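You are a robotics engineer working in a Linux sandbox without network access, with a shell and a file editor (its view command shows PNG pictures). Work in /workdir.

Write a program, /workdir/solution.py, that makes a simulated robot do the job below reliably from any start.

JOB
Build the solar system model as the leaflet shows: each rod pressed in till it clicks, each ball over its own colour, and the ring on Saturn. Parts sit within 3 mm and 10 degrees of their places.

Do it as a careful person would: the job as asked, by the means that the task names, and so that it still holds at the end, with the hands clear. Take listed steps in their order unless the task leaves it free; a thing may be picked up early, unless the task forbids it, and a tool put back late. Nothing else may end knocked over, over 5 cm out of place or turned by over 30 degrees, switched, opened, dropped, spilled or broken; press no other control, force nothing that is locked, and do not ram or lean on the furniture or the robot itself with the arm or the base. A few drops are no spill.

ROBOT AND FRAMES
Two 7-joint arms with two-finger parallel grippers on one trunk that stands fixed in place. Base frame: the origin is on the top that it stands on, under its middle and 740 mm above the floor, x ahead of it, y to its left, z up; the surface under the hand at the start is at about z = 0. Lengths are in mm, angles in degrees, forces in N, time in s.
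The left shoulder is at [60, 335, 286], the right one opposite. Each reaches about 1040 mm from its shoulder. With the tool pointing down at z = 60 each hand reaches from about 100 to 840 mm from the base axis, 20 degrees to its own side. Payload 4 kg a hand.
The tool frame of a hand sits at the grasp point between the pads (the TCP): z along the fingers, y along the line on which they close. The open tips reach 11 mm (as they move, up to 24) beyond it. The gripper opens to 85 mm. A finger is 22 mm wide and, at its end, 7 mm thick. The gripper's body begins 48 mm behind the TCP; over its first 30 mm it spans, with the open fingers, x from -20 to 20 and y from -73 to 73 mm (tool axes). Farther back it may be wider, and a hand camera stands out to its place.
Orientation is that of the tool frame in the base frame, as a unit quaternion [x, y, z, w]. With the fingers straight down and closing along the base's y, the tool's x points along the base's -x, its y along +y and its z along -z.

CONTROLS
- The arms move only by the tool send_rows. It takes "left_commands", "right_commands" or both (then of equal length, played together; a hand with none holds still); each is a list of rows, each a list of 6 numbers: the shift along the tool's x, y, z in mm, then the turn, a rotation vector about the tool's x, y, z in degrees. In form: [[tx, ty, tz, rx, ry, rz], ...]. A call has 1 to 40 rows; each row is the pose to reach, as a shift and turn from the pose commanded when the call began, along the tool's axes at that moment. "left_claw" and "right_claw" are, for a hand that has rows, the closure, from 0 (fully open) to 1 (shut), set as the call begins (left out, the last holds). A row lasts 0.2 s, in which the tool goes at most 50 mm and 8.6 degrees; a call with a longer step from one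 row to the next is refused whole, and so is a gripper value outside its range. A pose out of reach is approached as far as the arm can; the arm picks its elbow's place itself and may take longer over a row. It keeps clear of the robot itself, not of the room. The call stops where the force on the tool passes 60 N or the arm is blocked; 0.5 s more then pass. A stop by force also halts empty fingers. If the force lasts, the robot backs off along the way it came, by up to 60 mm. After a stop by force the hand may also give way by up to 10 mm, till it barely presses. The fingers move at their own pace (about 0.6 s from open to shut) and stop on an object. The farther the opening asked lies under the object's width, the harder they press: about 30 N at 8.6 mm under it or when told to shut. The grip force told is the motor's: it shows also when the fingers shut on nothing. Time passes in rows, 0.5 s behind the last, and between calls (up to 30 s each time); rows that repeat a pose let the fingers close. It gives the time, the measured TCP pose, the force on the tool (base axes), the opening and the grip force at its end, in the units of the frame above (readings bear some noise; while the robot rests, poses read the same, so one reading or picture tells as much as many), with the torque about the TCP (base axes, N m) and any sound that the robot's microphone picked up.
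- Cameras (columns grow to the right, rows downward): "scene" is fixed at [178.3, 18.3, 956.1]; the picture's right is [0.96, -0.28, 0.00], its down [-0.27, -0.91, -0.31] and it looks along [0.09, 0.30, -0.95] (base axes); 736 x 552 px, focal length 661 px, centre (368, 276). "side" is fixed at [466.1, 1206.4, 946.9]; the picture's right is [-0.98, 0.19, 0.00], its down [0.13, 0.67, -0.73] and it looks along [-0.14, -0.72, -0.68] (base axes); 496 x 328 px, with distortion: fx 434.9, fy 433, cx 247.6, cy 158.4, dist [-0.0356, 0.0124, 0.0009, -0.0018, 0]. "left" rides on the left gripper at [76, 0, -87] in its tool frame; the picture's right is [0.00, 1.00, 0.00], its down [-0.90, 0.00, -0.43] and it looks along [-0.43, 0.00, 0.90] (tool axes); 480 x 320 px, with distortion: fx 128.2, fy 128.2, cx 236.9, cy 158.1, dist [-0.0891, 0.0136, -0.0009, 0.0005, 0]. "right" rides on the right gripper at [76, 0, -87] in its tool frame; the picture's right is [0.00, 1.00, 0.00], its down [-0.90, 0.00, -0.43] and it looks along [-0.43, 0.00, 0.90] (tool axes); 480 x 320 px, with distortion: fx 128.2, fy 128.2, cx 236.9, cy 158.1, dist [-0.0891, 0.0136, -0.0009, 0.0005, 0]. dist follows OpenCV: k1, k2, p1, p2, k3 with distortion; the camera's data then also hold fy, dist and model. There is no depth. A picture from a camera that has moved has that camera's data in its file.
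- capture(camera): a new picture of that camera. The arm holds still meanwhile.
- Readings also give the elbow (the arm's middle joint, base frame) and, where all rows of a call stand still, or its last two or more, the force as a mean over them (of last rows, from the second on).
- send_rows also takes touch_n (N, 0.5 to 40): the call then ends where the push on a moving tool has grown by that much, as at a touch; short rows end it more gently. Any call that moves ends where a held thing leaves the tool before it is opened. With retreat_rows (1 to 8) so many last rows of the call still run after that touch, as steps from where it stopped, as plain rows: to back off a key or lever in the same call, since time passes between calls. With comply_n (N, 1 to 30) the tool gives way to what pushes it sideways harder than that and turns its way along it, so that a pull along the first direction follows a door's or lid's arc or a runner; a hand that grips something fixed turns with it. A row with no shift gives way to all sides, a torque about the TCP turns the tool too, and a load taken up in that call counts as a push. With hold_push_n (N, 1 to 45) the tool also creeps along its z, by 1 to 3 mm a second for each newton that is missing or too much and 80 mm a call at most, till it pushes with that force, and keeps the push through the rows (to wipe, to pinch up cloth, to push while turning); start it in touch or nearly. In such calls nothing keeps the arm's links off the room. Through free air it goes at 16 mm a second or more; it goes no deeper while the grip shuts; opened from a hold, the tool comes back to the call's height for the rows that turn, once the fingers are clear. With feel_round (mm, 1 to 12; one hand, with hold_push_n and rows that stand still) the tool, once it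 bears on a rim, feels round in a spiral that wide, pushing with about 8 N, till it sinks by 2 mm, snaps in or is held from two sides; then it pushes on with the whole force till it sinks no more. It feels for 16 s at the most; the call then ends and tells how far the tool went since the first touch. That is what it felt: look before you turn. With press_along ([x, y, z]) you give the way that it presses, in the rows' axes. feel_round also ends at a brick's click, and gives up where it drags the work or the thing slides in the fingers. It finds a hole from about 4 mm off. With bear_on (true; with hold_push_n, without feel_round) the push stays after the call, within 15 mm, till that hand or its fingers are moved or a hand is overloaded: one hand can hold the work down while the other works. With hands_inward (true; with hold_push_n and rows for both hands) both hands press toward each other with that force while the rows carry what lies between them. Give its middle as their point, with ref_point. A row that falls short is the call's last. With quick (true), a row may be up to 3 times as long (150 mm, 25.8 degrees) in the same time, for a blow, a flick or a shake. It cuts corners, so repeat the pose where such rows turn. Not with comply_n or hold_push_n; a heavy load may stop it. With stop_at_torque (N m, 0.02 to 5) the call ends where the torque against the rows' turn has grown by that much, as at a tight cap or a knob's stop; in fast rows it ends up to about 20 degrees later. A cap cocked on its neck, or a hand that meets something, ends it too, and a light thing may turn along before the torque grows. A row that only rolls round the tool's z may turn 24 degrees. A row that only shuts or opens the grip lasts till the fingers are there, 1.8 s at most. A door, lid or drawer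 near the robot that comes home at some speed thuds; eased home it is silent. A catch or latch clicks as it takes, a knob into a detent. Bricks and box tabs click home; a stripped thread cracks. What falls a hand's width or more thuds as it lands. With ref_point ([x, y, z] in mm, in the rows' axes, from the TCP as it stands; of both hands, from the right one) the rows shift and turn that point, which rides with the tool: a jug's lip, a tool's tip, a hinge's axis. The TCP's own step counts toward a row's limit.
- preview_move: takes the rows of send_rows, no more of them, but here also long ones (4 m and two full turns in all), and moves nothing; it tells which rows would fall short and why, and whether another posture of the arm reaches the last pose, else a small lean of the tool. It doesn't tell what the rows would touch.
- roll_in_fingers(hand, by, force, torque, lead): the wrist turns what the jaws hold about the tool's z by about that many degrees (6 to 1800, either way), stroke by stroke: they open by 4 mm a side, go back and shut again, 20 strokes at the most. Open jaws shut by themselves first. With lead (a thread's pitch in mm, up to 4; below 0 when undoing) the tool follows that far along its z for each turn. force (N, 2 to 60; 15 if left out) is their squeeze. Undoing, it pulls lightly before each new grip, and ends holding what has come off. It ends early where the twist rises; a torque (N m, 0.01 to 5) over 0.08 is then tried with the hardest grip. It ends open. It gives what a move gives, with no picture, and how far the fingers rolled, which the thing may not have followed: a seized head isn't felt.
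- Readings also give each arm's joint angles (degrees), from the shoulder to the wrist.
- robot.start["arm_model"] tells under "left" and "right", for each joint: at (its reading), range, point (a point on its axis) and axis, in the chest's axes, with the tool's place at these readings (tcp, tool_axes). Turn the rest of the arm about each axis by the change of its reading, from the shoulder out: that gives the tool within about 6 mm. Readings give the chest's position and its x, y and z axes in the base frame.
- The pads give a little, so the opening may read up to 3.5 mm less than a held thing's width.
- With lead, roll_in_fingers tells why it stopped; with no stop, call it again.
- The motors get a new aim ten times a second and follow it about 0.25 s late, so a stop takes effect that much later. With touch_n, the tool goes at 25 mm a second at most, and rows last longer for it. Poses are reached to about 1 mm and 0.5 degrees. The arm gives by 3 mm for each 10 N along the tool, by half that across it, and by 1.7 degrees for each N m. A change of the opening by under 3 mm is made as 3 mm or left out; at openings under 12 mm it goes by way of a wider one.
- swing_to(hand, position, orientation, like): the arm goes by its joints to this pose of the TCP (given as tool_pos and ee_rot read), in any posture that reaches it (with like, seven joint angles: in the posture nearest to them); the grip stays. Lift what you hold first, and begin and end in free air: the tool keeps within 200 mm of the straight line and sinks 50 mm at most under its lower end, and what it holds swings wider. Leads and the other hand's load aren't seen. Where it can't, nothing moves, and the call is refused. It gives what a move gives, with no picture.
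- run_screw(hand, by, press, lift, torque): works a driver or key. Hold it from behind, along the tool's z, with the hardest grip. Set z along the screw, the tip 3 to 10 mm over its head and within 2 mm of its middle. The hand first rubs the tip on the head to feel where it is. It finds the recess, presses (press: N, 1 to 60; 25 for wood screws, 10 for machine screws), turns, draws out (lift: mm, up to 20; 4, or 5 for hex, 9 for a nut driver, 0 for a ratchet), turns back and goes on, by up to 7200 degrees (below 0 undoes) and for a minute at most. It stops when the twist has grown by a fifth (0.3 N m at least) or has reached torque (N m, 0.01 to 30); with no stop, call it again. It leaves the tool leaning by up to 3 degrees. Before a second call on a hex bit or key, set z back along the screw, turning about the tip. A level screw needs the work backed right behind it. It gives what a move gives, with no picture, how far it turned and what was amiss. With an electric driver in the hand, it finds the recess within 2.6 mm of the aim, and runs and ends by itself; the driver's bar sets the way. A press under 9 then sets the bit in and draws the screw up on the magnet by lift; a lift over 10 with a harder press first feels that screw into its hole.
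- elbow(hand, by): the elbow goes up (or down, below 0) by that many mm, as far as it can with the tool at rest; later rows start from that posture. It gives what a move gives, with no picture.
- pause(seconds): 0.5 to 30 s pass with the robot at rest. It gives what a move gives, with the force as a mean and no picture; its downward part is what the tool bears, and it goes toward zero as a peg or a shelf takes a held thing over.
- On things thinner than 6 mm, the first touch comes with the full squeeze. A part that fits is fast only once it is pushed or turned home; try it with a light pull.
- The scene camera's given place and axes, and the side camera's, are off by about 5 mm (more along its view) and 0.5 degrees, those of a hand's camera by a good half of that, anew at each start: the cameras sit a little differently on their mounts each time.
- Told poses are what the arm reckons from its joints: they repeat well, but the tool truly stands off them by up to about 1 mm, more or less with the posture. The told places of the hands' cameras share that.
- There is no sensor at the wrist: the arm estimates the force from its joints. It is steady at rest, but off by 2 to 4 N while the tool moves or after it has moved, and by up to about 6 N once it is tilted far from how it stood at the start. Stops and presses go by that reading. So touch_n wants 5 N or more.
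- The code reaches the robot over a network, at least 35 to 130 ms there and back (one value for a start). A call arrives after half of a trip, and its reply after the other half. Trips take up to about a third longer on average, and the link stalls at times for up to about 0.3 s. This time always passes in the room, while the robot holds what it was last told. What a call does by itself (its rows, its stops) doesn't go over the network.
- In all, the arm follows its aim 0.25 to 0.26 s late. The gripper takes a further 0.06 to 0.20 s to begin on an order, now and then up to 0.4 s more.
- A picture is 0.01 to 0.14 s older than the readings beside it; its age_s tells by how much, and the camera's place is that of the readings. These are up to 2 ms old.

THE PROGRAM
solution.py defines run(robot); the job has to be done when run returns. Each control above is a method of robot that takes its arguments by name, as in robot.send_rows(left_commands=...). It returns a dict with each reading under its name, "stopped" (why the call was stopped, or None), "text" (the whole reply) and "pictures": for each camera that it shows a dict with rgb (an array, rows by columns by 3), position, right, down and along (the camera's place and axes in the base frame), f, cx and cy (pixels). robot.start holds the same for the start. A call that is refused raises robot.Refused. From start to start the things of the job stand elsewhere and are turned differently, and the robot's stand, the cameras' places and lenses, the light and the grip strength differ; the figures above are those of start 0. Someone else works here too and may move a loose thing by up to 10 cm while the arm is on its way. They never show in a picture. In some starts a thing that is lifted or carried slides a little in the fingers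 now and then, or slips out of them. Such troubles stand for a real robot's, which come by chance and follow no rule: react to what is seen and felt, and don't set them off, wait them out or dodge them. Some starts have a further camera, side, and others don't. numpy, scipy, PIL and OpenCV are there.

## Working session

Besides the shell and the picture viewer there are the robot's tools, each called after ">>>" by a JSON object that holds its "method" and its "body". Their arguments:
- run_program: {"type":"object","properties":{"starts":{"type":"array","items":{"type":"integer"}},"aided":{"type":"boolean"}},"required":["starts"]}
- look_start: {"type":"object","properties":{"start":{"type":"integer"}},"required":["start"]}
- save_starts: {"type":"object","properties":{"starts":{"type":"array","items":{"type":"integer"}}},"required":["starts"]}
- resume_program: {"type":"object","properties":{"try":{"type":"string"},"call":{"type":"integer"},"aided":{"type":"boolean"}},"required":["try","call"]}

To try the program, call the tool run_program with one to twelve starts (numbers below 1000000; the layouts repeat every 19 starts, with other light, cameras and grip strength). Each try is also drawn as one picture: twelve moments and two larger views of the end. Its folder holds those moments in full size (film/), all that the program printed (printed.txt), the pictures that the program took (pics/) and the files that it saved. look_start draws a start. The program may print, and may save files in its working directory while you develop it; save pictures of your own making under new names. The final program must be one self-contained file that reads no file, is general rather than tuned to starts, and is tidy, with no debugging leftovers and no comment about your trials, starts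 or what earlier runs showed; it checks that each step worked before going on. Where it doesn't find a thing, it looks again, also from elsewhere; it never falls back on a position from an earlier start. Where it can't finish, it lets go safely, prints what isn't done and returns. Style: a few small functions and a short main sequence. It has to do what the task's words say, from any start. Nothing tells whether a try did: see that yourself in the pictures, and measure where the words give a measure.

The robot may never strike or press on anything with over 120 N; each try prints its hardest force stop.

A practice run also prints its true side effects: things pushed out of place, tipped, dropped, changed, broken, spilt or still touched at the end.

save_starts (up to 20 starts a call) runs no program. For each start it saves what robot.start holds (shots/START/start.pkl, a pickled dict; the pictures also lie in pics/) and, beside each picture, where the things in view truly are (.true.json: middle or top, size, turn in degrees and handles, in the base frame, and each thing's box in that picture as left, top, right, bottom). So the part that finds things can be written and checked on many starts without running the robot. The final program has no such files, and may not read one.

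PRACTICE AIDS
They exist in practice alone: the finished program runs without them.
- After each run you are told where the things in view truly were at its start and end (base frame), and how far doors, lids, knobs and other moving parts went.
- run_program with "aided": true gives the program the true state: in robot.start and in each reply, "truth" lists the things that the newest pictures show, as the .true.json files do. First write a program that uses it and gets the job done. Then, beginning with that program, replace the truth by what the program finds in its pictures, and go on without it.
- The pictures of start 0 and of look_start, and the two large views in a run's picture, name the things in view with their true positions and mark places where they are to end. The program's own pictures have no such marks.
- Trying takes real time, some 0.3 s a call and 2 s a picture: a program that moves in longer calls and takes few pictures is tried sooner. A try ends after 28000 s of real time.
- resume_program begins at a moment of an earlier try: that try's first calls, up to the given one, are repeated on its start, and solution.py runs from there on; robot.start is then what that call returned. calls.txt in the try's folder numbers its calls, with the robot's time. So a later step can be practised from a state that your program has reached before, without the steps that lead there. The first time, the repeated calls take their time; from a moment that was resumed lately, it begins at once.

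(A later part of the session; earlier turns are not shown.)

```bash
cd /workdir; cat dev/p1_kit.py dev/p3_move.py
```

```text
"""Builds the solar system model: nine rods clicked into the disc, nine balls on them, the ring on Saturn."""
import copy
import itertools
import re

import cv2
import numpy as np
from scipy.ndimage import maximum_filter
from scipy.optimize import least_squares
from scipy.spatial.transform import Rotation

UP = np.array([0.0, 0.0, 1.0])

# ---------------------------------------------------------------- the kit (mm, degrees)

DISC_TOP, DISC_RADIUS, SOCKET_RADIUS, SOCKET_DEPTH = 24.0, 128.0, 12.0, 15.0
RACK_TOP, RACK_FLOOR, RACK_PITCH, RACK_HALF = 24.0, 6.0, (60.0, 50.0, 0.0), (77.0, 67.0)
TRAY_TOP, PEG_HEIGHT, TRAY_PITCH, TRAY_HALF = 12.0, 10.0, (85.0, 72.0, 0.0), (110.0, 95.0)
ROD_RADIUS, BALL_FLAT, LEDGE_RADIUS, LEDGE_DROP = 4.0, 6.0, 22.0, 3.5
RING_OUTER, RING_INNER, RING_THICKNESS, STAND_TOP = 29.0, 19.0, 5.0, 14.0
LEAFLET_REACH, LEAFLET_LENGTH, LEAFLET_SLOPE = 210.0, 300.0, 60.0

# A tone is (log red/green, log green/blue, log brightness against the picture's bright parts).
RODS = {  # length, tone
    "white": (58.0, (0.01, 0.04, -0.05)),
    "grey": (80.0, (0.0, 0.01, -0.6)),
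    "black": (102.0, (0.02, 0.04, -1.4)),
}
PLANETS = {  # in the leaflet's order: rod, socket (radius, angle), ball radius, peg on the tray, tone
    "neptune": ("white", (112, 356), 16.5, (1, 0), (0.15, -0.62, -0.75)),
    "uranus": ("white", (104, 288), 17.0, (0, -1), (-0.62, 0.01, -0.55)),
    "mars": ("white", (80, 322), 13.0, (1, -1), (0.78, 0.20, -0.9)),
    "earth": ("grey", (72, 145), 15.0, (-1, 0), (-0.51, -0.27, -0.7)),
    "venus": ("grey", (65, 25), 14.0, (1, 1), (0.05, 0.19, -0.2)),
    "mercury": ("grey", (58, 248), 12.0, (0, 0), (-0.02, -0.04, -0.5)),
    "saturn": ("black", (96, 200), 18.0, (0, 1), (0.13, 0.35, -0.35)),
    "jupiter": ("black", (88, 86), 23.0, (-1, 1), (0.36, 0.45, -0.4)),
    "sun": ("black", (0, 0), 27.0, (-1, -1), (0.22, 1.09, -0.4)),
}
RING_TONE = (0.14, 0.47, -0.35)


def unit(v):
    return v / (np.linalg.norm(v, axis=-1, keepdims=True) + 1e-9)


def heading(degrees):
    """The level direction at this angle from x."""
    a = np.radians(degrees)
    return np.stack([np.cos(a), np.sin(a), 0 * a], -1)


def bearing(v):
    return np.degrees(np.arctan2(v[1], v[0]))


def placed(points, pose):
    """Points of a body, seen in the base frame; pose is x, y, z, yaw and optionally two leans."""
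    angles = np.r_[pose[3:], 0, 0][:3]
    return Rotation.from_euler("ZYX", angles, degrees=True).apply(points) + pose[:3]


def relative(points, pose):
    """Points of the base frame, seen from a level body."""
    return placed(points - pose[:3], [0, 0, 0, -pose[3]])


SOCKETS = {name: spec[1][0] * heading(spec[1][1]) for name, spec in PLANETS.items()}
PEGS = np.array([(*spec[3], 0) for spec in PLANETS.values()]) * TRAY_PITCH
RACK_HOLES = np.array(list(itertools.product((-1, 0, 1), (-1, 0, 1), (0,)))) * RACK_PITCH
LEAFLET = Rotation.from_euler("x", -LEAFLET_SLOPE, degrees=True).apply(list(itertools.product(  # points behind it
    np.linspace(35 - LEAFLET_REACH, LEAFLET_REACH - 35, 9), np.linspace(0, 30 - LEAFLET_LENGTH, 7), [-54])))


def circle(centre, radius, eye, count=24):
    """Outline of a level circle: points, and outward normals square to the line of sight."""
    out = heading(np.arange(count) * 360 / count)
    points = centre[..., None, :] + radius * out
    return points, unit(np.cross(points - eye, np.cross(UP, out)))


def beads(start, end, radius):
    """A rod-shaped obstacle as a row of spheres (x, y, z, radius)."""
    centres = np.linspace(start, end, 2 + int(1.5 * np.linalg.norm(np.subtract(end, start)) / radius))
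    return np.c_[centres, np.full(len(centres), radius)]


def joined(outlines):
    return tuple(np.concatenate(each, -2) for each in zip(*outlines))


class Part:
    """A loose part of the kit.

    pos is its middle (None while unknown) and axis the direction that is to point up. Its lowest point lies foot
    under its middle; when it is in place, its middle is seat above the disc, having gone down by entry from the
    first touch. It goes in from capture off, stops lower from funnel off, and cannot fall once it is in by catch.
    tilts are those that suit the hand. It has strayed once it has left its holder, and is lost while it is not
    known which way up it is. last_known is where it was last seen or held, missed_at lists where it has since been
    sought in vain, and searched_in is the fixed camera's view in which it is being sought. nudged holds circles round
    the aims of the last pushes, which are not to be repeated."""
    handle = 0.0

    def __init__(self, name, planet, tone, width, foot):
        self.name, self.planet, self.tone, self.width, self.foot = name, planet, np.array(tone), width, foot
        self.pos, self.axis, self.nudged = None, UP, []
        self.last_known, self.missed_at, self.searched_in = None, [], None
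        self.strayed, self.lost, self.done = False, False, False

    @property
    def upright(self):
        return self.axis[2] > 0.98

    @property
    def lying(self):
        """Whether it is a rod that stands on neither end."""
        return False

    def miss(self, place):
        """Notes that it has not been found at the place."""
        self.pos, self.missed_at = None, [*self.missed_at, place]

    def underside(self):
        """Points on which it may rest, from its middle."""
        return [-self.foot * UP]

    def attitudes(self, roughly_known):
        """The directions that its axis may have."""
        return [self.axis]


class Rod(Part):
    """Only one end clicks in, and both look alike: once a rod has been lost, its axis may point the wrong way."""
    capture, funnel, catch, entry, tilts = 0.65, 2.7, 7.5, SOCKET_DEPTH, (0, -7, 7, -14, 14, -20, -26, -33)

    def __init__(self, planet):
        colour = PLANETS[planet][0]
        length, tone = RODS[colour]
        super().__init__(f"{colour} rod of {planet}", planet, tone, 2 * ROD_RADIUS, length / 2)
        self.seat, self.handle, self.nest = self.foot - SOCKET_DEPTH, 0.36 * self.foot, None

    @property
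    def lying(self):
        return abs(self.axis[2]) < 0.98

    def underside(self):
        along = np.linspace(-self.foot, self.foot, 9)[:, None] * self.axis
        return along - ROD_RADIUS * UP if self.lying else [-self.foot * UP]

    def attitudes(self, roughly_known):
        if not roughly_known:
            propped = np.tan(np.arcsin(DISC_TOP / (1.5 * self.foot)))
            return [UP, *heading(np.arange(0, 180, 5)), *unit(heading(np.arange(0, 360, 7.5)) + propped * UP)]
        turns = itertools.product((-0.09, 0, 0.09), np.arange(-0.3, 0.31, 0.1))
        return [unit(self.axis + a * np.cross(UP, self.axis) + b * UP) for a, b in turns] if self.lying else [UP]

    def spheres(self):
        return beads(self.pos - (self.foot - 2) * self.axis, self.pos + (self.foot - 2) * self.axis, ROD_RADIUS + 0.5)

    def body(self, centre, eye, count=None):
        hidden, count = (0, count or 10) if self.lying else (RACK_TOP - RACK_FLOOR, count or 5)
        return centre[..., None, :] + np.linspace(hidden + 4 - self.foot, self.foot - 4, count)[:, None] * self.axis

    def outline(self, centre, eye, count=24):
        core = self.body(centre, eye, count // 2)
        side = unit(np.cross(core - eye, self.axis))
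        ends = np.repeat([self.axis, -self.axis], count // 12, 0) if self.lying else []
        caps = [(centre[..., None, :] + self.foot * end, end + 0 * core[..., :1, :]) for end in ends]
        return joined([*((core + ROD_RADIUS * s, s) for s in (side, -side)), *caps])


class Ball(Part):
    capture, funnel, catch, tilts = 2.0, 0.0, 5.0, (35, 30, 40, 25, 45, 18, 52, 10, 0, -10, -20)

    def __init__(self, planet):
        rod, _, self.radius, _, tone = PLANETS[planet]
        width = 2 * (LEDGE_RADIUS if planet == "saturn" else self.radius)
        super().__init__(f"{planet} ball", planet, tone, width, np.sqrt(self.radius ** 2 - BALL_FLAT ** 2))
        bore = min(1.2 * self.radius, 20)
        self.seat, self.entry = RODS[rod][0] - SOCKET_DEPTH + self.radius - bore, bore - self.radius + self.foot

    def underside(self):
        return [-(self.foot if self.upright else self.radius) * UP]

    def spheres(self):
        return np.array([[*self.pos, self.width / 2]])

    def rim(self, centre, eye, count):
        sight = (centre - eye)[..., None, :]
        across = unit(np.cross(sight, UP + [1e-3, 0, 0]))
        turn = heading(np.arange(count) * 360 / count)
        out = turn[:, :1] * across + turn[:, 1:2] * unit(np.cross(sight, across))
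        return out, self.radius / np.sqrt(np.maximum(1 - self.radius ** 2 / (sight ** 2).sum(-1, keepdims=True), 0.1))

    def body(self, centre, eye):
        out, radius = self.rim(centre, eye, 6)
        return centre[..., None, :] + 0.6 * radius * out

    def outline(self, centre, eye, count=24):
        out, radius = self.rim(centre, eye, count)
        outlines = [(centre[..., None, :] + radius * out, out)]
        if self.planet == "saturn" and self.upright:
            outlines.append(circle(centre - LEDGE_DROP * UP, LEDGE_RADIUS, eye, count // 2))
        return joined(outlines)


class Ring(Part):
    capture, funnel, catch, entry, tilts = 2.5, 0.0, 9.0, 18.0, (15, 8, 22, 0, 30, -10, 40, -20)

    def __init__(self):
        super().__init__("ring", "saturn", RING_TONE, 2 * RING_OUTER, RING_THICKNESS / 2)
        self.seat = Ball("saturn").seat

    def spheres(self):
        return np.c_[circle(self.pos, RING_OUTER - 4, UP)[0], np.full(24, 4.5)]

    def body(self, centre, eye):
        return circle(centre + self.foot * UP, (RING_OUTER + RING_INNER) / 2, eye, 8)[0]

    def outline(self, centre, eye, count=24):
        top = centre + self.foot * UP
        inner, outward = circle(top, RING_INNER, eye, count // 2)
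        return joined([circle(top, RING_OUTER, eye, count // 2), (inner, -outward)])


# ---------------------------------------------------------------- moving
# A pose is the TCP's x, y and z, the yaw of the hand's camera side, and the fingers' tilt toward that side.

SHOULDERS = {"left": np.array([60.0, 335.0, 286.0]), "right": np.array([60.0, -335.0, 286.0])}
JOINT_SIGNS = {"left": np.array([-1, 1, 1, 1, 1, 1, 1]), "right": np.array([1, 1, -1, 1, -1, 1, -1])}
PARKING = {"left": (300, 660, 330, 50, 0), "right": (220, -110, 330, 55, 0)}
UPPER_ARM, FOREARM, HAND_LENGTH, FULL_OPENING, CAMERA = 421.0, 314.0, 310.0, 85.0, np.array([76.0, 0.0, -87.0])
RISE, YAWS = np.array([0.0, 0.0, 1.0, 0.0, 0.0]), np.arange(0, 360, 7.5)
LOWEST_TILT, HIGHEST_TILT, SPARE_TILT = -38, 52, 5

ROBOT_BODY = np.concatenate([  # the left arm's column and shoulder; the camera mast's foot, bracket and pole
    beads((60, 330, 0), (60, 330, 240), 52), beads((60, 335, 280), (60, 335, 290), 96),
    beads((0, 0, 0), (0, 0, 40), 54), beads((-100, 0, 92), (34, 0, 92), 38), beads((-20, 0, 115), (-130, 0, 700), 25)])
BOUNDS = np.array([(0, 0, -1, -TRAY_TOP), (0.707, -0.707, 0, 420)])  # the table and the wall as planes (normal, offset)


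class Setback(Exception):
    """A step has not worked."""


def tool_axes(pose):
    """The tool's x, y and z as columns."""
    ahead, tilt = heading(pose[..., 3]), np.radians(pose[..., 4:5])
    x = np.cos(tilt) * ahead + np.sin(tilt) * UP
    z = np.sin(tilt) * ahead - np.cos(tilt) * UP
    return np.stack([x, np.cross(z, x), z], -1)


def wrist_at(poses):
    return poses[:, :3] - HAND_LENGTH * tool_axes(poses)[..., 2]


def poses_at(point, hold, tilts, yaws=YAWS):
    """Poses of these tilts and yaws in which hold, a point in the tool's axes, lies on point."""
    poses = np.array([(0, 0, 0, yaw, tilt) for tilt in tilts for yaw in yaws], float)
    poses[:, :3] = point - tool_axes(poses) @ hold
    return poses


def righting_tilt(axis):
    """The tilt at which a direction in the tool's axes points as far up as it can."""
    return np.degrees(np.arctan2(axis[..., 0], -axis[..., 2]))


def tip(opening):
    """How far the fingers reach beyond the TCP."""
    return 11 + 57 * (np.sqrt(1 - (opening / 114 - 0.105) ** 2) - 0.767)


def hand_boxes(opening):
    """Boxes (x, y and z ranges in the tool's axes) round one half of the hand, the finger's three first."""
    t, h = tip(opening), opening / 2
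    return np.reshape([
        (-11, 11, h, h + 7.5, t - 38, t), (-11, 11, h, h + 12, t - 42, t - 14),
        (-18, 18, h + 2, h + 30, t - 56, t - 38), (-20, 20, 8, 0.4 * h + 56, -80, t - 52), (-20, 20, 0, 30, -80, -48),
        (-42, 42, 0, 60, -110, -72), (-46, 46, 0, 46, -340, -110),
        (58, 98, 0, 18, -118, -74), (30, 78, 0, 46, -180, -135), (-66, -30, 0, 28, -150, -95)], (-1, 3, 2))


def corners(boxes):
    """The corners of the boxes and of their mirror images in the other half of the hand."""
    half = np.array([list(itertools.product(*box)) for box in boxes])
    return np.concatenate([half, half * [1, -1, 1]])


def clearance(positions, axes, opening, spheres, load=None):
    """For each place of the tool, the least gap between the hand, with its load, and the obstacles."""
    boxes = hand_boxes(opening)
    local = (spheres[:, :3] - positions[:, None]) @ axes
    local[..., 1] = np.abs(local[..., 1])
    gaps = [(np.linalg.norm(local - local.clip(*box.T), axis=-1) - spheres[:, 3]).min(1)
            for box in (*boxes, *([load.box] if load else []))]
    gaps += [load.height(positions, axes)] if load else []
    body = positions[:, None] + corners(boxes[2:]).reshape(-1, 3) @ axes.transpose(0, 2, 1)
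    return np.minimum(np.min(gaps, 0), (BOUNDS[:, 3] - body @ BOUNDS[:, :3].T).min((1, 2)))


def crowding(gap, wanted):
    """The cost of a gap: none from the wanted one on, 1 at half of it, and prohibitive at a touch."""
    return (2 * np.maximum(1 - gap / wanted, 0)) ** 2 + 5 * np.maximum(1.5 - gap, 0)


def cheapest(options):
    """Of pairs (cost, choice), the one that costs least."""
    return min(options, key=lambda option: option[0])


def detours(start, goal):
    """Poses beside and above the straight line between two poses, turned like the one or the other."""
    way = goal[:3] - start[:3]
    aside = unit(np.cross(UP, way))
    for along, side, height, ends in itertools.product((0.3, 0.7), (-90, 0, 90), (130, 190, 250), (start, goal)):
        yield np.r_[(start[:3] + along * way + side * aside)[:2], height, ends[3:]]


def roads(start, goal):
    """Level lines of poses between two: straight or bowed, turning early or late and either way, leaning or not."""
    progress, change = np.linspace(0, 1, 25)[:, None], goal - start
    arch, aside = np.sin(np.pi * progress), heading(bearing(change) + 90)[:2]
    turnings = [np.interp(progress, span, (0, 1)) for span in ((0, 1), (0, 0.6), (0.4, 1))]
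    yaws = change[3] % 360, change[3] % -360
    for bow, turning, yaw, lean in itertools.product((0, -40, 40, -90, 90), turnings, yaws, (0, -28)):
        shift = np.c_[progress * change[:2] + bow * arch * aside, np.full(len(arch), min(change[2], 0))]
        yield start + np.c_[shift, turning * yaw, turning * change[4] + lean * arch]


def paced(poses):
    """Poses along the same line, one for each row of a calm move."""
    effort = np.r_[0, np.linalg.norm(np.diff(poses, axis=0) / [14, 14, 14, 6, 6], axis=1).cumsum()]
    marks = np.linspace(0, effort[-1], 2 + int(effort[-1]))[1:]
    return np.transpose([np.interp(marks, effort, column) for column in poses.T])


def turned(order, *angles):
    return Rotation.from_euler(order, np.stack(angles, -1), degrees=True)


class Load:
    """How a part sits in a hand: its middle, its axis and a box round it, in the tool's axes.

    At tilt the part is upright; at resting_tilt it is to be set down. taken_at is the pose in which it was gripped."""
    def __init__(self, part, hand, resting_tilt):
        self.part, self.middle, self.axis = part, (part.pos - hand.pos) @ hand.axes * [1, 0, 1], part.axis @ hand.axes
        self.tilt, self.resting_tilt, self.taken_at = righting_tilt(self.axis), resting_tilt, hand.pose
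        reach = np.maximum(np.abs(part.foot * self.axis), part.width / 2)
        self.box = np.c_[self.middle - reach, self.middle + reach]

    def distrust(self, sag):
        """Notes that it hangs lower by sag, and has it set down turned: a rod to lie, a ball so that its hole shows."""
        self.middle, self.box = self.middle - sag * self.axis, self.box - sag * self.axis[:, None]
        if not isinstance(self.part, Ring):
            self.resting_tilt = LOWEST_TILT if self.tilt > (LOWEST_TILT + HIGHEST_TILT) / 2 else HIGHEST_TILT

    def height(self, positions, axes):
        """How far its lowest point is above the table, for each place of the tool."""
        lean = np.arccos(np.abs(axes[:, 2] @ self.axis).clip(0, 1))
        drop = self.part.foot * np.cos(lean) + self.part.width / 2 * np.sin(lean)
        return positions[:, 2] + axes[:, 2] @ self.middle - drop


class Hand:
    """One arm. pose and frame are the pose and the axes last commanded; barred lists poses it has failed to reach."""
    def __init__(self, robot, side):
        self.robot, self.side, self.shoulder, self.mount = robot, side, SHOULDERS[side], np.zeros(6)
        self.load, self.barred, self.clicked = None, [], False
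        parked = np.array(PARKING["left" if side == "right" else "right"][:3])
        self.other_hand = beads(parked + 50 * UP, parked + HAND_LENGTH * UP, 80)
        self.read(robot.start)
        self.take_stock()

    def read(self, reply):
        self.pos = np.array(reply[f"{self.side}_tool_pos"], float)
        self.axes = Rotation.from_quat(reply[f"{self.side}_ee_rot"]).as_matrix()
        self.force = np.array(reply[f"{self.side}_ft_force"], float)
        self.opening, self.elbow_height = reply[f"{self.side}_opening"], reply[f"{self.side}_elbow"][2]
        self.stopped = reply["stopped"]
        self.clicked |= bool(re.search("heard.*(snap|click)", reply["text"]))
        if self.load:
            self.load.part.last_known = self.pos + self.axes @ self.load.middle
            if self.opening < self.load.part.width / 2 or "left the tool" in (self.stopped or ""):
                self.load = None
                self.take_stock()
                raise Setback("it slipped out of the fingers")

    def take_stock(self):
        self.pose = np.r_[self.pos, bearing(np.cross(UP, self.axes[:, 1])), righting_tilt(UP @ self.axes)]
        self.frame = self.axes

    def joints(self, poses):
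        """The joint angles that reach the poses with the elbow straight up."""
        x, y, z = (wrist_at(poses) - self.shoulder).T
        span = np.sqrt(x * x + y * y + z * z).clip(150, UPPER_ARM + FOREARM - 1)
        lift = np.arccos((span ** 2 + UPPER_ARM ** 2 - FOREARM ** 2) / (2 * span * UPPER_ARM))
        bend = np.arccos((span ** 2 - UPPER_ARM ** 2 - FOREARM ** 2) / (2 * UPPER_ARM * FOREARM))
        swing, pitch, bend = np.degrees([np.arctan2(y, x), np.arctan2(np.hypot(x, y), z) - lift, bend])
        wrist = turned("ZY", swing, pitch + bend).inv() * Rotation.from_matrix(tool_axes(poses) * [-1, -1, 1])
        return np.c_[swing, pitch, 0 * swing, bend, wrist.as_euler("ZYZ", degrees=True)]

    def sweep(self, start, end, count=16):
        """The tool's positions and axes, and the joint angles, while these go evenly from one pose to the other."""
        q = np.linspace(*self.joints(np.array([start, end])), count).T
        upper, fore = turned("ZY", q[0], q[1]), turned("ZY", q[0], q[1] + q[3])
        tool = fore * turned("ZYZ", q[4], q[5], q[6] + 180)
        wrists = self.shoulder + upper.apply(UPPER_ARM * UP) + fore.apply(FOREARM * UP)
        return wrists + tool.apply(HAND_LENGTH * UP), tool.as_matrix(), q.T

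    def strain(self, poses):
        """The cost of poses for the arm: large near the joints' limits, a straight wrist, the mast or the other arm."""
        swing, _, _, bend, twist, flex, roll = self.joints(poses).T
        leeway = np.sign(self.shoulder[1]) * (wrist_at(poses) - self.other_hand[0, :3])[:, 1]
        excess = [abs(swing) - 90, 4 * (bend - 141), 35 - bend, 2 * (22 - flex), flex - 105,
                  abs(twist) - 135, abs(roll) - 150, (120 - leeway) / 5]
        cost = (roll / 250) ** 2 + (twist / 200) ** 2 + sum((np.maximum(e, 0) / 4) ** 2 for e in excess)
        for pose in self.barred:
            apart = np.linalg.norm(tool_axes(poses) - tool_axes(pose), axis=(1, 2)) / 0.6
            cost += 5 * np.exp(-apart ** 2 - (np.linalg.norm(poses[:, :3] - pose[:3], axis=1) / 80) ** 2)
        return cost

    def rate(self, poses, opening, spheres, margin=14, lifts=(0, 15, 30, 45)):
        """The cost of coming down to each of the poses, from the arm's joints and from what stands near."""
        cost = np.max([self.strain(poses + lift * RISE) for lift in lifts], 0)
        easy, spheres = poses[cost < 10], np.r_[spheres, self.other_hand]
        gaps = [clearance(easy[:, :3] + lift * UP, tool_axes(easy), opening, spheres) for lift in lifts]
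        cost[cost < 10] += crowding(np.min(gaps, 0), margin)
        return cost

    def send(self, rows, **options):
        self.read(self.robot.send_rows(**{f"{self.side}_commands": np.asarray(rows).tolist()}, **options))

    def push(self, shift, step=1.5, **options):
        """Goes straight on by shift, where the hand may meet something."""
        count, way = min(1 + int(np.linalg.norm(shift) / step), 40), unit(shift)
        self.send(np.linspace(0, np.r_[shift @ self.frame, 0, 0, 0], count + 1)[1:], **options)
        self.pose = self.pose + np.r_[way * ((self.pos - self.pose[:3]) @ way) if self.stopped else shift, 0, 0]

    def give_up(self, pose, why):
        self.barred.append(pose)
        self.take_stock()
        raise Setback(f"the {self.side} hand did not get there ({why})")

    def arrived(self):
        return not self.stopped and np.linalg.norm(self.pos - self.pose[:3]) < 6

    def check_arrival(self):
        if not self.arrived():
            self.give_up(self.pose, self.stopped or "out of reach")

    def move(self, point, step=30.0):
        """Goes straight to a point through free air."""
        self.push(point[:3] - self.pose[:3], step)
        self.check_arrival()

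    def rise(self, height, step=10.0):
        """Goes straight up; where the arm cannot, it draws back along its fingers, or else toward its parking place."""
        for way in UP, -self.axes[:, 2], unit(PARKING[self.side][:3] - self.pos):
            self.push(height * way, step)
            if self.arrived():
                return
            self.take_stock()
        raise Setback(f"the {self.side} hand cannot back off")

    def swing(self, goal):
        """Goes to a pose by the joints, elbow up; in stages where the way bows much."""
        positions, _, postures = self.sweep(self.pose, goal)
        sag = self.shoulder[2] + UPPER_ARM * np.cos(np.radians(postures[0, 1])) - self.elbow_height
        if sag > 25:
            self.read(self.robot.elbow(hand=self.side, by=float(sag)))
        bow = np.linalg.norm(positions - np.linspace(self.pose[:3], goal[:3], len(positions)), axis=1).max()
        for position, axes, posture in list(zip(*self.sweep(self.pose, goal, 2 + int(bow / 120))))[1:]:
            self.read(self.robot.swing_to(
                hand=self.side, position=position.tolist(), orientation=Rotation.from_matrix(axes).as_quat().tolist(),
                like=(posture * JOINT_SIGNS[self.side]).tolist()))
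            if self.stopped:
                break
        self.pose, self.frame = goal, tool_axes(goal)
        self.check_arrival()

    def route(self, goal, spheres, roundabout):
        """Poses to swing through, from above the hand to above goal, that keep the hand and its load clear."""
        def gaps(positions, axes, *_):
            return clearance(positions, axes, self.opening, np.r_[spheres, self.other_hand], self.load)

        def crossing(start, end):
            return 8 * crowding(gaps(*self.sweep(start, end)), 35).mean()

        def lifted(pose):
            poses = pose + np.outer((0, 30, 60, 100, 150), RISE)
            trouble = self.strain(poses) / 2 + 1.5 * crowding(gaps(poses[:, :3], tool_axes(poses)), 35)
            return list(zip(np.maximum.accumulate(trouble) + poses[:, 2] / 300, poses))

        starts, ends = lifted(self.pose), lifted(goal)
        cost, direct = cheapest((a + crossing(start, end) + b, [start, end]) for a, start in starts for b, end in ends)
        room, options = gaps(*self.sweep(*direct)), [(cost + 100 * roundabout, direct)]
        for via in detours(self.pose, goal) if roundabout or room.min() < min(20, room[0] - 3, room[-1] - 3) else []:
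            effort = self.strain(via[None])[0] + via[2] / 300
            if effort < 3:
                a, start = cheapest((a + crossing(pose, via), pose) for a, pose in starts)
                b, end = cheapest((b + crossing(pose, via), pose) for b, pose in ends)
                options.append((a + effort + b, [start, via, end]))
        return cheapest(options)[1]

    def travel(self, goal, spheres, roundabout=False):
        """Rises, crosses over, and comes down at goal; by a detour where the robot refuses the first way."""
        if np.abs(goal - self.pose).max() < 0.5:
            return
        start, *others = self.route(goal, spheres, roundabout)
        if start[2] > self.pose[2]:
            self.rise(start[2] - self.pose[2], 30)
        try:
            for pose in others:
                self.swing(pose)
        except self.robot.Refused as refusal:
            if roundabout:
                self.give_up(goal, refusal)
            self.take_stock()
            self.travel(goal, spheres, roundabout=True)
        if self.pose[2] > goal[2]:
            self.move(goal)

    def skim(self, road, goal, spheres):
        """The cost of a road to goal, and its poses, raised as little as keeps the hand and its load clear."""
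        def trouble(poses):
            gaps = clearance(poses[:, :3], tool_axes(poses), self.opening, np.r_[spheres, self.other_hand], self.load)
            return self.strain(poses) / 2 + crowding(gaps, 20)

        lifts = np.array([0, 12, 25, 40, 55, 70, 90, 120, 160])
        poses = (road + lifts[:, None, None] * RISE).reshape(-1, 5)
        if self.strain(poses).reshape(len(lifts), -1).min(0).max() > 10:
            return np.inf, road
        needed = lifts[(trouble(poses).reshape(len(lifts), -1) + lifts[:, None] / 100).argmin(0)]
        road = road + np.outer(maximum_filter(needed, 3), RISE)
        road = paced(np.array([self.pose, *road, np.r_[goal[:3], road[-1, 3:]]]))
        return trouble(road).max() + road[:, 2].mean() / 80 + len(road) / 40, road

    def convey(self, goal, spheres):
        """Carries the load to goal, low and calmly, so that it cannot fall far; by swings where no road allows that."""
        cost, road = cheapest(self.skim(road, goal, spheres) for road in roads(self.pose, goal))
        if cost > 10 or np.abs(self.frame - tool_axes(self.pose)).max() > 0.02:
            return self.travel(goal, spheres)
        for poses in np.array_split(road, 1 + len(road) // 28):
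            turns = Rotation.from_matrix(self.frame.T @ tool_axes(poses)).as_rotvec(degrees=True)
            self.send(np.c_[(poses[:, :3] - self.pose[:3]) @ self.frame, turns])
            self.pose, self.frame = poses[-1], tool_axes(poses[-1])
            self.check_arrival()
        self.swing(goal)

    def grip(self, opening):
        self.load = None
        self.send(np.zeros((4, 6)), **{f"{self.side}_claw": float(np.clip(1 - opening / FULL_OPENING, 0, 1))})

    def look(self):
        fingers = self.pos + corners(hand_boxes(self.opening)[:5]) @ self.axes.T
        return View(self.robot.capture(camera=self.side)["pictures"][self.side], self.mount, fingers)
```

```bash
cd /workdir; sed -n 1,420p dev/p4_job.py
```

```text
# ---------------------------------------------------------------- knowing where things are

LOOKOUTS = (("right", (140, 80, 260, 100, 10)), ("right", (290, 240, 280, 60, 15)),
            ("left", (420, 470, 280, 20, 0)), ("left", (330, 620, 280, 50, 0)))
TABLE_EDGES = np.array([(-0.707, 0.707, 260), (0.707, -0.707, 440), (0.707, 0.707, 900), (-0.707, -0.707, 150)])
CLEAREST_VIEWS = 4  # of more views than this, some may show the part hidden
WHOLE_TABLE = np.array([[-290.0, -420.0], [950.0, 820.0]])


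def on_table(points, margin=0):
    return (points[:, :2] @ TABLE_EDGES[:, :2].T < TABLE_EDGES[:, 2] - margin).all(1)


class Bench:
    """The hands, and what is known about the table. felt is what fingers have met."""
    def __init__(self, robot):
        self.robot, self.hands = robot, {side: Hand(robot, side) for side in SHOULDERS}
        self.rods, self.balls, self.ring = [Rod(p) for p in PLANETS], [Ball(p) for p in PLANETS], Ring()
        self.parts = [*self.rods, *self.balls, self.ring]
        self.disc, self.rack, self.tray, self.stand, self.leaflet = None, None, None, None, None
        self.scene_mount, self.first_view, self.felt = np.zeros(6), None, np.zeros((0, 4))

    def goal(self, part):
        return placed(SOCKETS[part.planet], self.disc) + part.seat * UP

    def in_place(self, part):
        return part.pos is not None and part.upright and np.linalg.norm(part.pos - self.goal(part)) < 3

    def set_disc(self, pose, doubt=0.0):
        """Notes the disc's pose, if it differs by more than doubt from the known one, and moves what is on it along."""
        pose, sockets = np.r_[pose[:2], DISC_TOP, pose[3]], list(SOCKETS.values())
        if self.disc is None or np.abs(placed(sockets, pose) - placed(sockets, self.disc)).max() > doubt:
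            riding = [part for part in self.parts if self.disc is not None and self.in_place(part)]
            self.disc = pose
            for part in riding:
                part.pos = self.goal(part)

    def boards(self):
        """The rack and the tray as far as they are known: pose, half sizes and top."""
        boards = (self.tray, TRAY_HALF, TRAY_TOP), (self.rack, RACK_HALF, RACK_TOP)
        return [board for board in boards if board[0] is not None]

    def nests(self):
        """The rack's holes that rods have been drawn from."""
        return np.reshape([rod.nest for rod in self.rods if rod.nest is not None], (-1, 3))

    def note_nest(self, rod):
        """Notes the hole that the rod stands in, which also tells more exactly where the rack is."""
        rod.nest = np.r_[rod.pos[:2], RACK_TOP]
        for hole in [] if self.rack is None else placed(RACK_HOLES, self.rack):
            if np.linalg.norm((rod.nest - hole)[:2]) < 8:
                self.rack = self.rack + np.r_[(rod.nest - hole)[:2], 0, 0]

    def floor(self, points):
        """The height of what lies under the points."""
        height = np.where(outside(points, [(*self.disc[:2], DISC_RADIUS)]), 0.0, DISC_TOP)
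        for pose, half, top in self.boards():
            height[(np.abs(relative(points, pose)[:, :2]) < half).all(1)] = top
        return height

    def known(self, *without):
        """The parts whose places are known, as spheres."""
        spheres = [part.spheres() for part in self.parts if part.pos is not None and part not in without]
        return np.concatenate([np.zeros((0, 4)), *spheres])

    def obstacles(self, *without):
        pegs = [] if self.tray is None else placed(PEGS, self.tray)
        pegs = [beads(peg, peg + (PEG_HEIGHT - 3) * UP, 3) for peg in pegs]
        leaflet = [] if self.leaflet is None else [np.insert(placed(LEAFLET, self.leaflet), 3, 60, 1)]
        return np.concatenate([ROBOT_BODY, self.felt, self.known(*without), *pegs, *leaflet])

    def crowd(self, point, *without):
        """The obstacles, with those of the disc, the rack and the tray that are higher than the floor at the point."""
        rings = [radius * heading(np.arange(0, 360, 700 / radius)) for radius in np.arange(DISC_RADIUS - 8, 0, -20)]
        tops = [np.concatenate(rings) + self.disc[:3]]
        for pose, half, top in self.boards():
            x, y = np.meshgrid(*(np.linspace(8 - size, size - 8, 13) for size in half))
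            tops.append(placed(np.c_[x.ravel(), y.ravel(), 0 * x.ravel()], pose) * [1, 1, 0] + top * UP)
        tops = np.concatenate(tops)
        raised = np.insert(tops[tops[:, 2] > self.floor(point[None]) + 3] - 8 * UP, 3, 8, 1)
        return np.r_[self.obstacles(*without), raised]

    def vacant(self, part, area, step):
        """Where in the area the part could be: on the table, and not where another thing is."""
        taken = [(*other.pos[:2], 0.4 * (other.width + part.width) + 8 * (other.done and other.width == part.width))
                 for other in self.parts if other.pos is not None and other is not part and not other.lying]
        stand = [] if self.stand is None or part is self.ring else [(*self.stand[:2], RING_INNER)]
        cells = grid(area, 0, step).reshape(-1, 3)
        along, before, _ = relative(cells, self.leaflet).T
        cells = cells[on_table(cells, -5) & ((before > 2) | (abs(along) > LEAFLET_REACH - 10))]
        return cells[outside(cells, taken + stand)]

    def resting(self, part, cells):
        """Where the part's middle would be if it rested at each of the cells."""
        height = np.max([self.floor(cells + point) - point[2] for point in part.underside()], 0)
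        if part is self.ring:
            on_stand = self.stand is None or ~outside(cells, [(*self.stand[:2], RING_INNER)])
            height[on_stand] = STAND_TOP + part.foot
        elif isinstance(part, Rod) and part.upright and self.rack is not None:
            holes, reach = (placed(RACK_HOLES, self.rack), 20) if part.nest is None else (self.nests(), 6)
            height[~outside(cells, np.insert(holes[:, :2], 2, reach, 1))] = RACK_FLOOR + part.foot
            height[~outside(cells, [(*self.goal(part)[:2], SOCKET_RADIUS)])] = self.goal(part)[2]
        return np.c_[cells[:, :2], height]

    def poise(self, part, cells):
        """How readily the part stays as it is at the cells: a rod seldom stands free, or slopes unless from a board."""
        if part.lying:
            drop = self.floor(cells + part.foot * part.axis) - self.floor(cells - part.foot * part.axis)
            return np.where(drop * part.axis[2] > 0, 1, np.exp(-(part.axis[2] / 0.28) ** 2))
        return np.where(isinstance(part, Rod) & (cells[:, 2] - part.foot > self.floor(cells) - 1), 0.7, 1)

    def park(self, *hands):
        for hand in hands:
            hand.travel(np.array(PARKING[hand.side], float), self.obstacles())

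    def use(self, hand):
        """Takes the other hand out of this one's way."""
        self.park(*(other for other in self.hands.values() if other is not hand))
        return hand

    def overviews(self):
        """Views of the table: from the fixed camera, then from the hands at several places."""
        self.park(*self.hands.values())
        yield View(self.robot.capture(camera="scene")["pictures"]["scene"], self.scene_mount)
        for side, pose in LOOKOUTS:
            self.use(self.hands[side]).travel(np.array(pose, float), self.obstacles())
            yield self.hands[side].look()


def disc_in(view, guess=None):
    """The disc's pose in this view, near the guess or else anywhere; None if it does not show."""
    pose = None if guess is None else fit_disc(view, guess, trusted=True)
    return fit_disc(view, spot_disc(view)) if pose is None else pose


def find_disc(bench):
    """Notes where the disc is now."""
    for view in bench.overviews():
        pose = disc_in(view, bench.disc)
        if pose is not None:
            return bench.set_disc(pose, 2.5)
    raise Setback("the disc is nowhere to be seen")


def odds(bench, part, cells, benefit):
    """How likely a part that has been searched for is at the cells: as far as the fixed camera's picture had changed.

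    Off the disc, where that camera does not see everything, it is no less than benefit."""
    if part.searched_in is None:
        return np.ones(len(cells))
    change = novelty(part.searched_in, bench.first_view, part.body(cells, part.searched_in.eye)).mean(1)
    return np.maximum(change, benefit * outside(cells, [(*bench.disc[:2], DISC_RADIUS)]))


def nearness(part, cells):
    """Weights for a search: more near where the part was last, less where it has been missed."""
    weight = np.prod([1 - 0.4 * ~outside(cells, [(*place[:2], 40)]) for place in part.missed_at], 0)
    away = 0 if part.last_known is None else np.linalg.norm(cells[:, :2] - part.last_known[:2], axis=1)
    return weight * (0.55 + 0.45 * np.exp(-(away / 280) ** 2))


def spot(bench, views, part, area, step, benefit=0.6, prior=lambda part, cells: 1):
    """Notes the likeliest place in the area, and the likeliest attitude, for the part; gives their score."""
    on_the_model = bench.goal(part) + np.arange(0, 1 if isinstance(part, Rod) else part.entry, 4)[:, None] * UP
    options, vacant = [(0.0, None, UP)], bench.vacant(part, area, step)
    for part.axis in part.attitudes(part.pos is not None):
        cells = bench.resting(part, vacant)
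        if part.strayed and part.upright:
            cells = np.r_[cells, on_the_model]
        weight = odds(bench, part, cells, benefit) * bench.poise(part, cells)
        cells, weight = cells[weight > 0.3], weight[weight > 0.3]
        if len(cells):
            score = weight * np.sort([likeness(view, part, cells) for view in views], 0)[-CLEAREST_VIEWS:].mean(0)
            score *= prior(part, cells)
            options.append((score.max(), cells[score.argmax()], part.axis))
    score, part.pos, part.axis = max(options, key=lambda option: option[0])
    return score


def find_parts(bench, view):
    """Notes the rack, the tray and the parts that show in this view and have no known place yet."""
    busy = [(*bench.disc[:2], DISC_RADIUS)]
    if bench.rack is None:
        bench.rack = spot_holder(view, bench.rods, RACK_HOLES, RACK_FLOOR, busy)
        for rod, hole in zip(bench.rods, [] if bench.rack is None else placed(RACK_HOLES, bench.rack)):
            rod.pos = hole + rod.foot * UP
    if bench.tray is None:
        bench.tray = spot_holder(view, bench.balls, PEGS, TRAY_TOP, busy)
    for ball, peg in zip(bench.balls, [] if bench.tray is None else placed(PEGS, bench.tray)):
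        if ball.pos is None and spot(bench, [view], ball, around(peg, 42), 1.5) < 0.33:
            ball.pos = None
    if bench.ring.pos is None:
        if spot(bench, [view], bench.ring, WORK_AREA, 2.5) < 0.5:
            bench.ring.pos = None
        bench.stand = bench.ring.pos


def survey(bench):
    """Finds all things anew."""
    for count, view in enumerate(bench.overviews()):
        if count == 0:
            bench.first_view, bench.leaflet = view, spot_leaflet(view)
            bench.rack, bench.tray, bench.stand = None, None, None
            for part in bench.parts:
                part.pos = None
        find_parts(bench, view)
        if all(part.pos is not None for part in bench.parts):
            break
    bench.first_view.hide(bench.known())
    for part in bench.parts:
        part.last_known = part.pos


def search(bench, part):
    """Looks for a part that is no longer where it was, above all where the fixed camera's picture has changed."""
    part.strayed, part.lost, sightings = True, True, [(0.12, None, UP)]
    for count, view in enumerate(bench.overviews()):
        view.hide(np.r_[bench.known(part), ROBOT_BODY[ROBOT_BODY[:, 2] < 100]])
        part.pos, part.axis, part.searched_in = None, UP, part.searched_in if count else view
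        score = spot(bench, [view], part, WHOLE_TABLE, 3, 0.6 if count else 0, nearness)
        sightings.append((score, part.pos, part.axis))
        if score > 0.3:
            break
    _, part.pos, part.axis = max(sightings, key=lambda sighting: sighting[0])
    if part.pos is None:
        part.missed_at = []
        raise Setback("it is nowhere to be seen")


def look_around(bench, hand, poses, spheres, traits, count):
    """Views from so many of the poses, chosen to differ as much as can be in their traits."""
    chosen = [0]
    while len(chosen) < min(count, len(poses)):
        chosen.append(np.linalg.norm(traits[:, None] - traits[chosen], axis=2).min(1).argmax())
    for pose in sorted(poses[chosen], key=lambda p: hand.joints(p[None])[0, 6]) if len(poses) else []:
        try:
            bench.use(hand).travel(pose, spheres)
            yield hand.look()
        except Setback:
            if hand.stopped:
                raise


def calibrate_hand(bench, hand):
    """Looks at the disc from several sides to learn how the hand's camera truly sits."""
    hand.mount = np.zeros(6)
    poses, spheres = poses_at(bench.disc[:3], [5, 0, 135], range(-20, 41, 10)), bench.obstacles()
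    poses = poses[hand.rate(poses, hand.opening, spheres, 45, [0]) < 0.8]
    views = list(look_around(bench, hand, poses, spheres, tool_axes(poses).reshape(-1, 9), 5))
    discs = [fit_disc(view, spot_disc(view, around(bench.disc, 130))) for view in views]
    seen = [(view, disc) for view, disc in zip(views, discs) if disc is not None]
    if len(seen) < 3:
        raise Setback(f"the {hand.side} camera does not see the disc")
    hand.mount, disc, disagreement = calibrate(*zip(*seen))
    if disagreement > 4:
        raise Setback("the disc moved while it was measured")
    bench.set_disc(disc)


def align_overview(bench):
    """Corrects the fixed camera's place by the disc as the hands have measured it."""
    view = next(bench.overviews())
    seen = disc_in(view)
    if seen is not None:
        on_top = view.eye + (seen[:3] - view.eye) * (DISC_TOP - view.eye[2]) / (seen[2] - view.eye[2])
        if np.linalg.norm(bench.disc[:3] - on_top) < 25:
            bench.scene_mount[:3] += view.axes @ (bench.disc[:3] - on_top)


def get_ready(bench):
    """Finds the kit, brings the cameras into agreement, and finds it again with them."""
    find_disc(bench)
    survey(bench)
    for hand in bench.hands.values():
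        calibrate_hand(bench, hand)
    align_overview(bench)
    survey(bench)


# ---------------------------------------------------------------- handling the parts

ROD_GRIPS = (0, 0.2, -0.35, -0.7, -1.1)  # from a lying rod's handle toward its nearer end, in half lengths
ROD_NUDGES = (0, -10, 10, -20, 20, -32, 32, 90)  # angles between a lying rod and a push
NUDGE_SLACK = 11.0  # how far the fingers go before the part moves


def open_for(part):
    return 17 if part.lying else min(max(part.width + 14, 28), FULL_OPENING)


def hold_for(part, room, *tilts):
    """Where the pads are to meet the part, whose middle is room above the floor: as deep as these tilts allow."""
    sin, cos = np.sin(np.radians(tilts)), np.cos(np.radians(tilts))
    aside = -6 * sin.mean(0)
    depth = np.minimum(((room - 1.3 - 11 * abs(sin) - aside * sin) / cos).min(0), 14)
    return np.stack([aside, 0 * aside, tip(part.width) - depth], -1), depth


def best_pose(hand, poses, opening, spheres):
    cost = hand.rate(poses, opening, spheres)
    return poses[cost.argmin()], cost.min()


def plan_direct(bench, part, hands):
    """The hand, the pose and the tilt that suit both taking the upright part and setting it in its place, or None."""
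    near, best = bench.crowd(part.pos, part), (8.0, None)
    far = bench.obstacles(*(other for other in bench.parts if other.planet == part.planet))
    for rank, tilt in enumerate(part.tilts if part.upright else ()):
        hold, depth = hold_for(part, part.pos[2] - bench.floor(part.pos[None])[0], tilt)
        above, cost = part.handle * UP, 0.15 * rank + max(1 - depth, 0)
        for hand in hands:
            if cost < best[0]:
                grasp, taking = best_pose(hand, poses_at(part.pos + above, hold, [tilt]), open_for(part), near)
                setting = best_pose(hand, poses_at(bench.goal(part) + above, hold, [tilt]), open_for(part), far)[1]
                best = cheapest([best, (cost + taking + setting, (hand, grasp, tilt))])
    return best[1]


def plan_turn(bench, part, hands):
    """The hand, the pose, and the tilt for setting down, that bring a part as near to upright as can be; or None.

    A lying rod is either stood up in one go, or else carried to where that can be done."""
    rod, room = isinstance(part, Rod), part.pos[2] - bench.floor(part.pos[None])[0]
    yaws = bearing(part.axis) + np.array([0, 180]) if part.lying else YAWS
    poses = poses_at(part.pos, np.zeros(3), np.arange(LOWEST_TILT, HIGHEST_TILT + 1, 6), yaws)
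    handles = part.handle + np.repeat(ROD_GRIPS if part.lying else 0, len(poses))[:, None] * part.foot
    poses = np.resize(poses, (len(handles), 5))
    axis, tilts = part.axis @ tool_axes(poses), poses[:, 4]
    nearer_end = -np.sign(axis[:, 2:])
    top = nearer_end * axis if rod and part.lost else axis
    final = righting_tilt(top).clip(LOWEST_TILT, HIGHEST_TILT)
    lean = np.degrees(np.arccos((top * heading(final - 90)[:, [0, 2, 1]]).sum(1).clip(-1, 1)))
    if part.lying:
        final, lean = np.where(lean < SPARE_TILT, righting_tilt(top), tilts), np.where(lean < SPARE_TILT, 0, 90)
    low = [tilts] if part.lying else [final] if rod else [tilts, final]
    hold, depth = hold_for(part, min(room, part.width / 2), *low)
    poses[:, :3] += handles * nearer_end * part.axis - np.einsum("nij,nj->ni", tool_axes(poses), hold)
    cost = np.array([hand.rate(poses, open_for(part), bench.crowd(part.pos, part), 10) for hand in hands])
    cost[(cost > 8) | (handles.T < part.handle) & (np.abs(tilts - 7) > 35)] = np.inf
    cost += lean / 20 + (np.abs(tilts) + np.abs(final)) / 150 + (0 if rod else np.maximum(4.5 - depth, 0))
    cost += np.abs(handles.T - part.handle) / 40
    cost += [[hand.side == "right"] for hand in hands]  # only the left hand reaches the rack
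    which, best = np.unravel_index(cost.argmin(), cost.shape)
    return (hands[which], poses[best], final[best]) if np.isfinite(cost.min()) else None


def plan_grasp(bench, part, hands):
    return plan_direct(bench, part, hands) or plan_turn(bench, part, hands)


def locate(bench, part, views, reach=0):
    """Notes the part's exact place from close views, in which it is first sought within reach."""
    expected, pointing, score = part.pos, part.axis, min(len(views), 1)
    if views and reach:
        part.pos = None
        score = spot(bench, views, part, around(expected, reach), 2.5)
    part.searched_in = None
    if score > 0.25:
        views = sorted(views, key=lambda view: -likeness(view, part, part.pos[None])[0])[:CLEAREST_VIEWS]
        score = spot(bench, views, part, around(part.pos, 16), 1.5)
    needed = 0.22 if reach and isinstance(part, Rod) else 0.15
    if score <= 0.25 or score * fit_part(views, part, [3, 3, 1.5 if part.strayed else 0.3]) < needed:
        part.miss(expected)
        raise Setback("it is not where it was thought to be")
    if isinstance(part, Rod):
        part.lost |= abs(part.axis @ pointing) < 0.7
        part.axis = part.axis if part.lost or part.axis @ pointing > 0 else -part.axis
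        level = bench.floor(part.pos[None])[0] + ROD_RADIUS
        if abs(part.axis[2]) < 0.17 and abs(part.pos[2] - level) < 7:
            part.pos, part.axis = np.r_[part.pos[:2], level], heading(bearing(part.axis))


def measure(bench, hand, part, grasp):
    """Looks at the part from the left, from the right and from straight on."""
    views, spheres, axes = [], bench.crowd(part.pos), tool_axes(grasp)
    for side in (-1, 1, 0):
        sights = [(16 - 0.3 * back, side * aside, 70 + back) for back in (0, 25, 50, 80) for aside in (70, 45)]
        poses = np.array([np.r_[part.pos - axes @ sight, grasp[3:]] for sight in sights])
        cost = hand.rate(poses, hand.opening, spheres, 25, [0]) + np.arange(len(poses)) * 0.05
        if cost.min() < 3 or not (side or views):
            hand.travel(poses[cost.argmin()], spheres)
            views.append(hand.look())
    locate(bench, part, views)


def in_sight(bench, part, eyes):
    """From which of the eyes the part shows past the obstacles, even if it lies low."""
    point, spheres = np.r_[part.pos[:2], bench.floor(part.pos[None]) + part.width / 2], bench.crowd(part.pos, part)
    lines, centres = eyes - point, spheres[:, :3] - point
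    nearest = (lines @ centres.T / (lines ** 2).sum(1)[:, None]).clip(0, 1)[..., None] * lines[:, None]
    return (np.linalg.norm(nearest - centres, axis=-1) > spheres[:, 3] + part.width / 4).all(1)


def examine(bench, part):
    """Looks at a part that has strayed from all sides, to learn how it lies."""
    spheres, others = bench.crowd(part.pos), bench.known(part)
    poses = np.concatenate([poses_at(part.pos, [0, 0, back], (-36, -24, -10, 10, 30)) for back in (60, 90, 130)])
    hand, free = max(((hand, hand.rate(poses, hand.opening, spheres, 25, [0]) < 1.5) for hand in bench.hands.values()),
                     key=lambda option: option[1].sum())
    eyes = poses[:, :3] + tool_axes(poses) @ CAMERA
    clear = free & in_sight(bench, part, eyes)
    good = clear if clear.sum() > 10 else free
    views = list(look_around(bench, hand, poses[good], spheres, unit(eyes[good] - part.pos), 6))
    for view in views:
        view.hide(others[np.linalg.norm(others[:, :3] - view.eye, axis=1) < np.linalg.norm(part.pos - view.eye)])
    left_at = part.pos
    locate(bench, part, views, 50)
    if isinstance(part, Ball):
        way, darkness = spot_hole(views, part)
        rolled = Rotation.from_rotvec(np.cross(UP, part.pos - left_at) / (part.width / 2)).apply(part.axis)
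        if darkness > 0.27:
            part.axis, part.lost = -way, False
        elif part.lost:  # the hole is underneath; if the ball has been turned, it was so before as well
            part.axis = unit(part.axis + UP)
        else:  # reckon from how the ball was set down and has rolled
            part.axis = rolled if -0.3 < rolled[2] < 0.95 else UP


def reach_down(bench, hand, part, pose):
```

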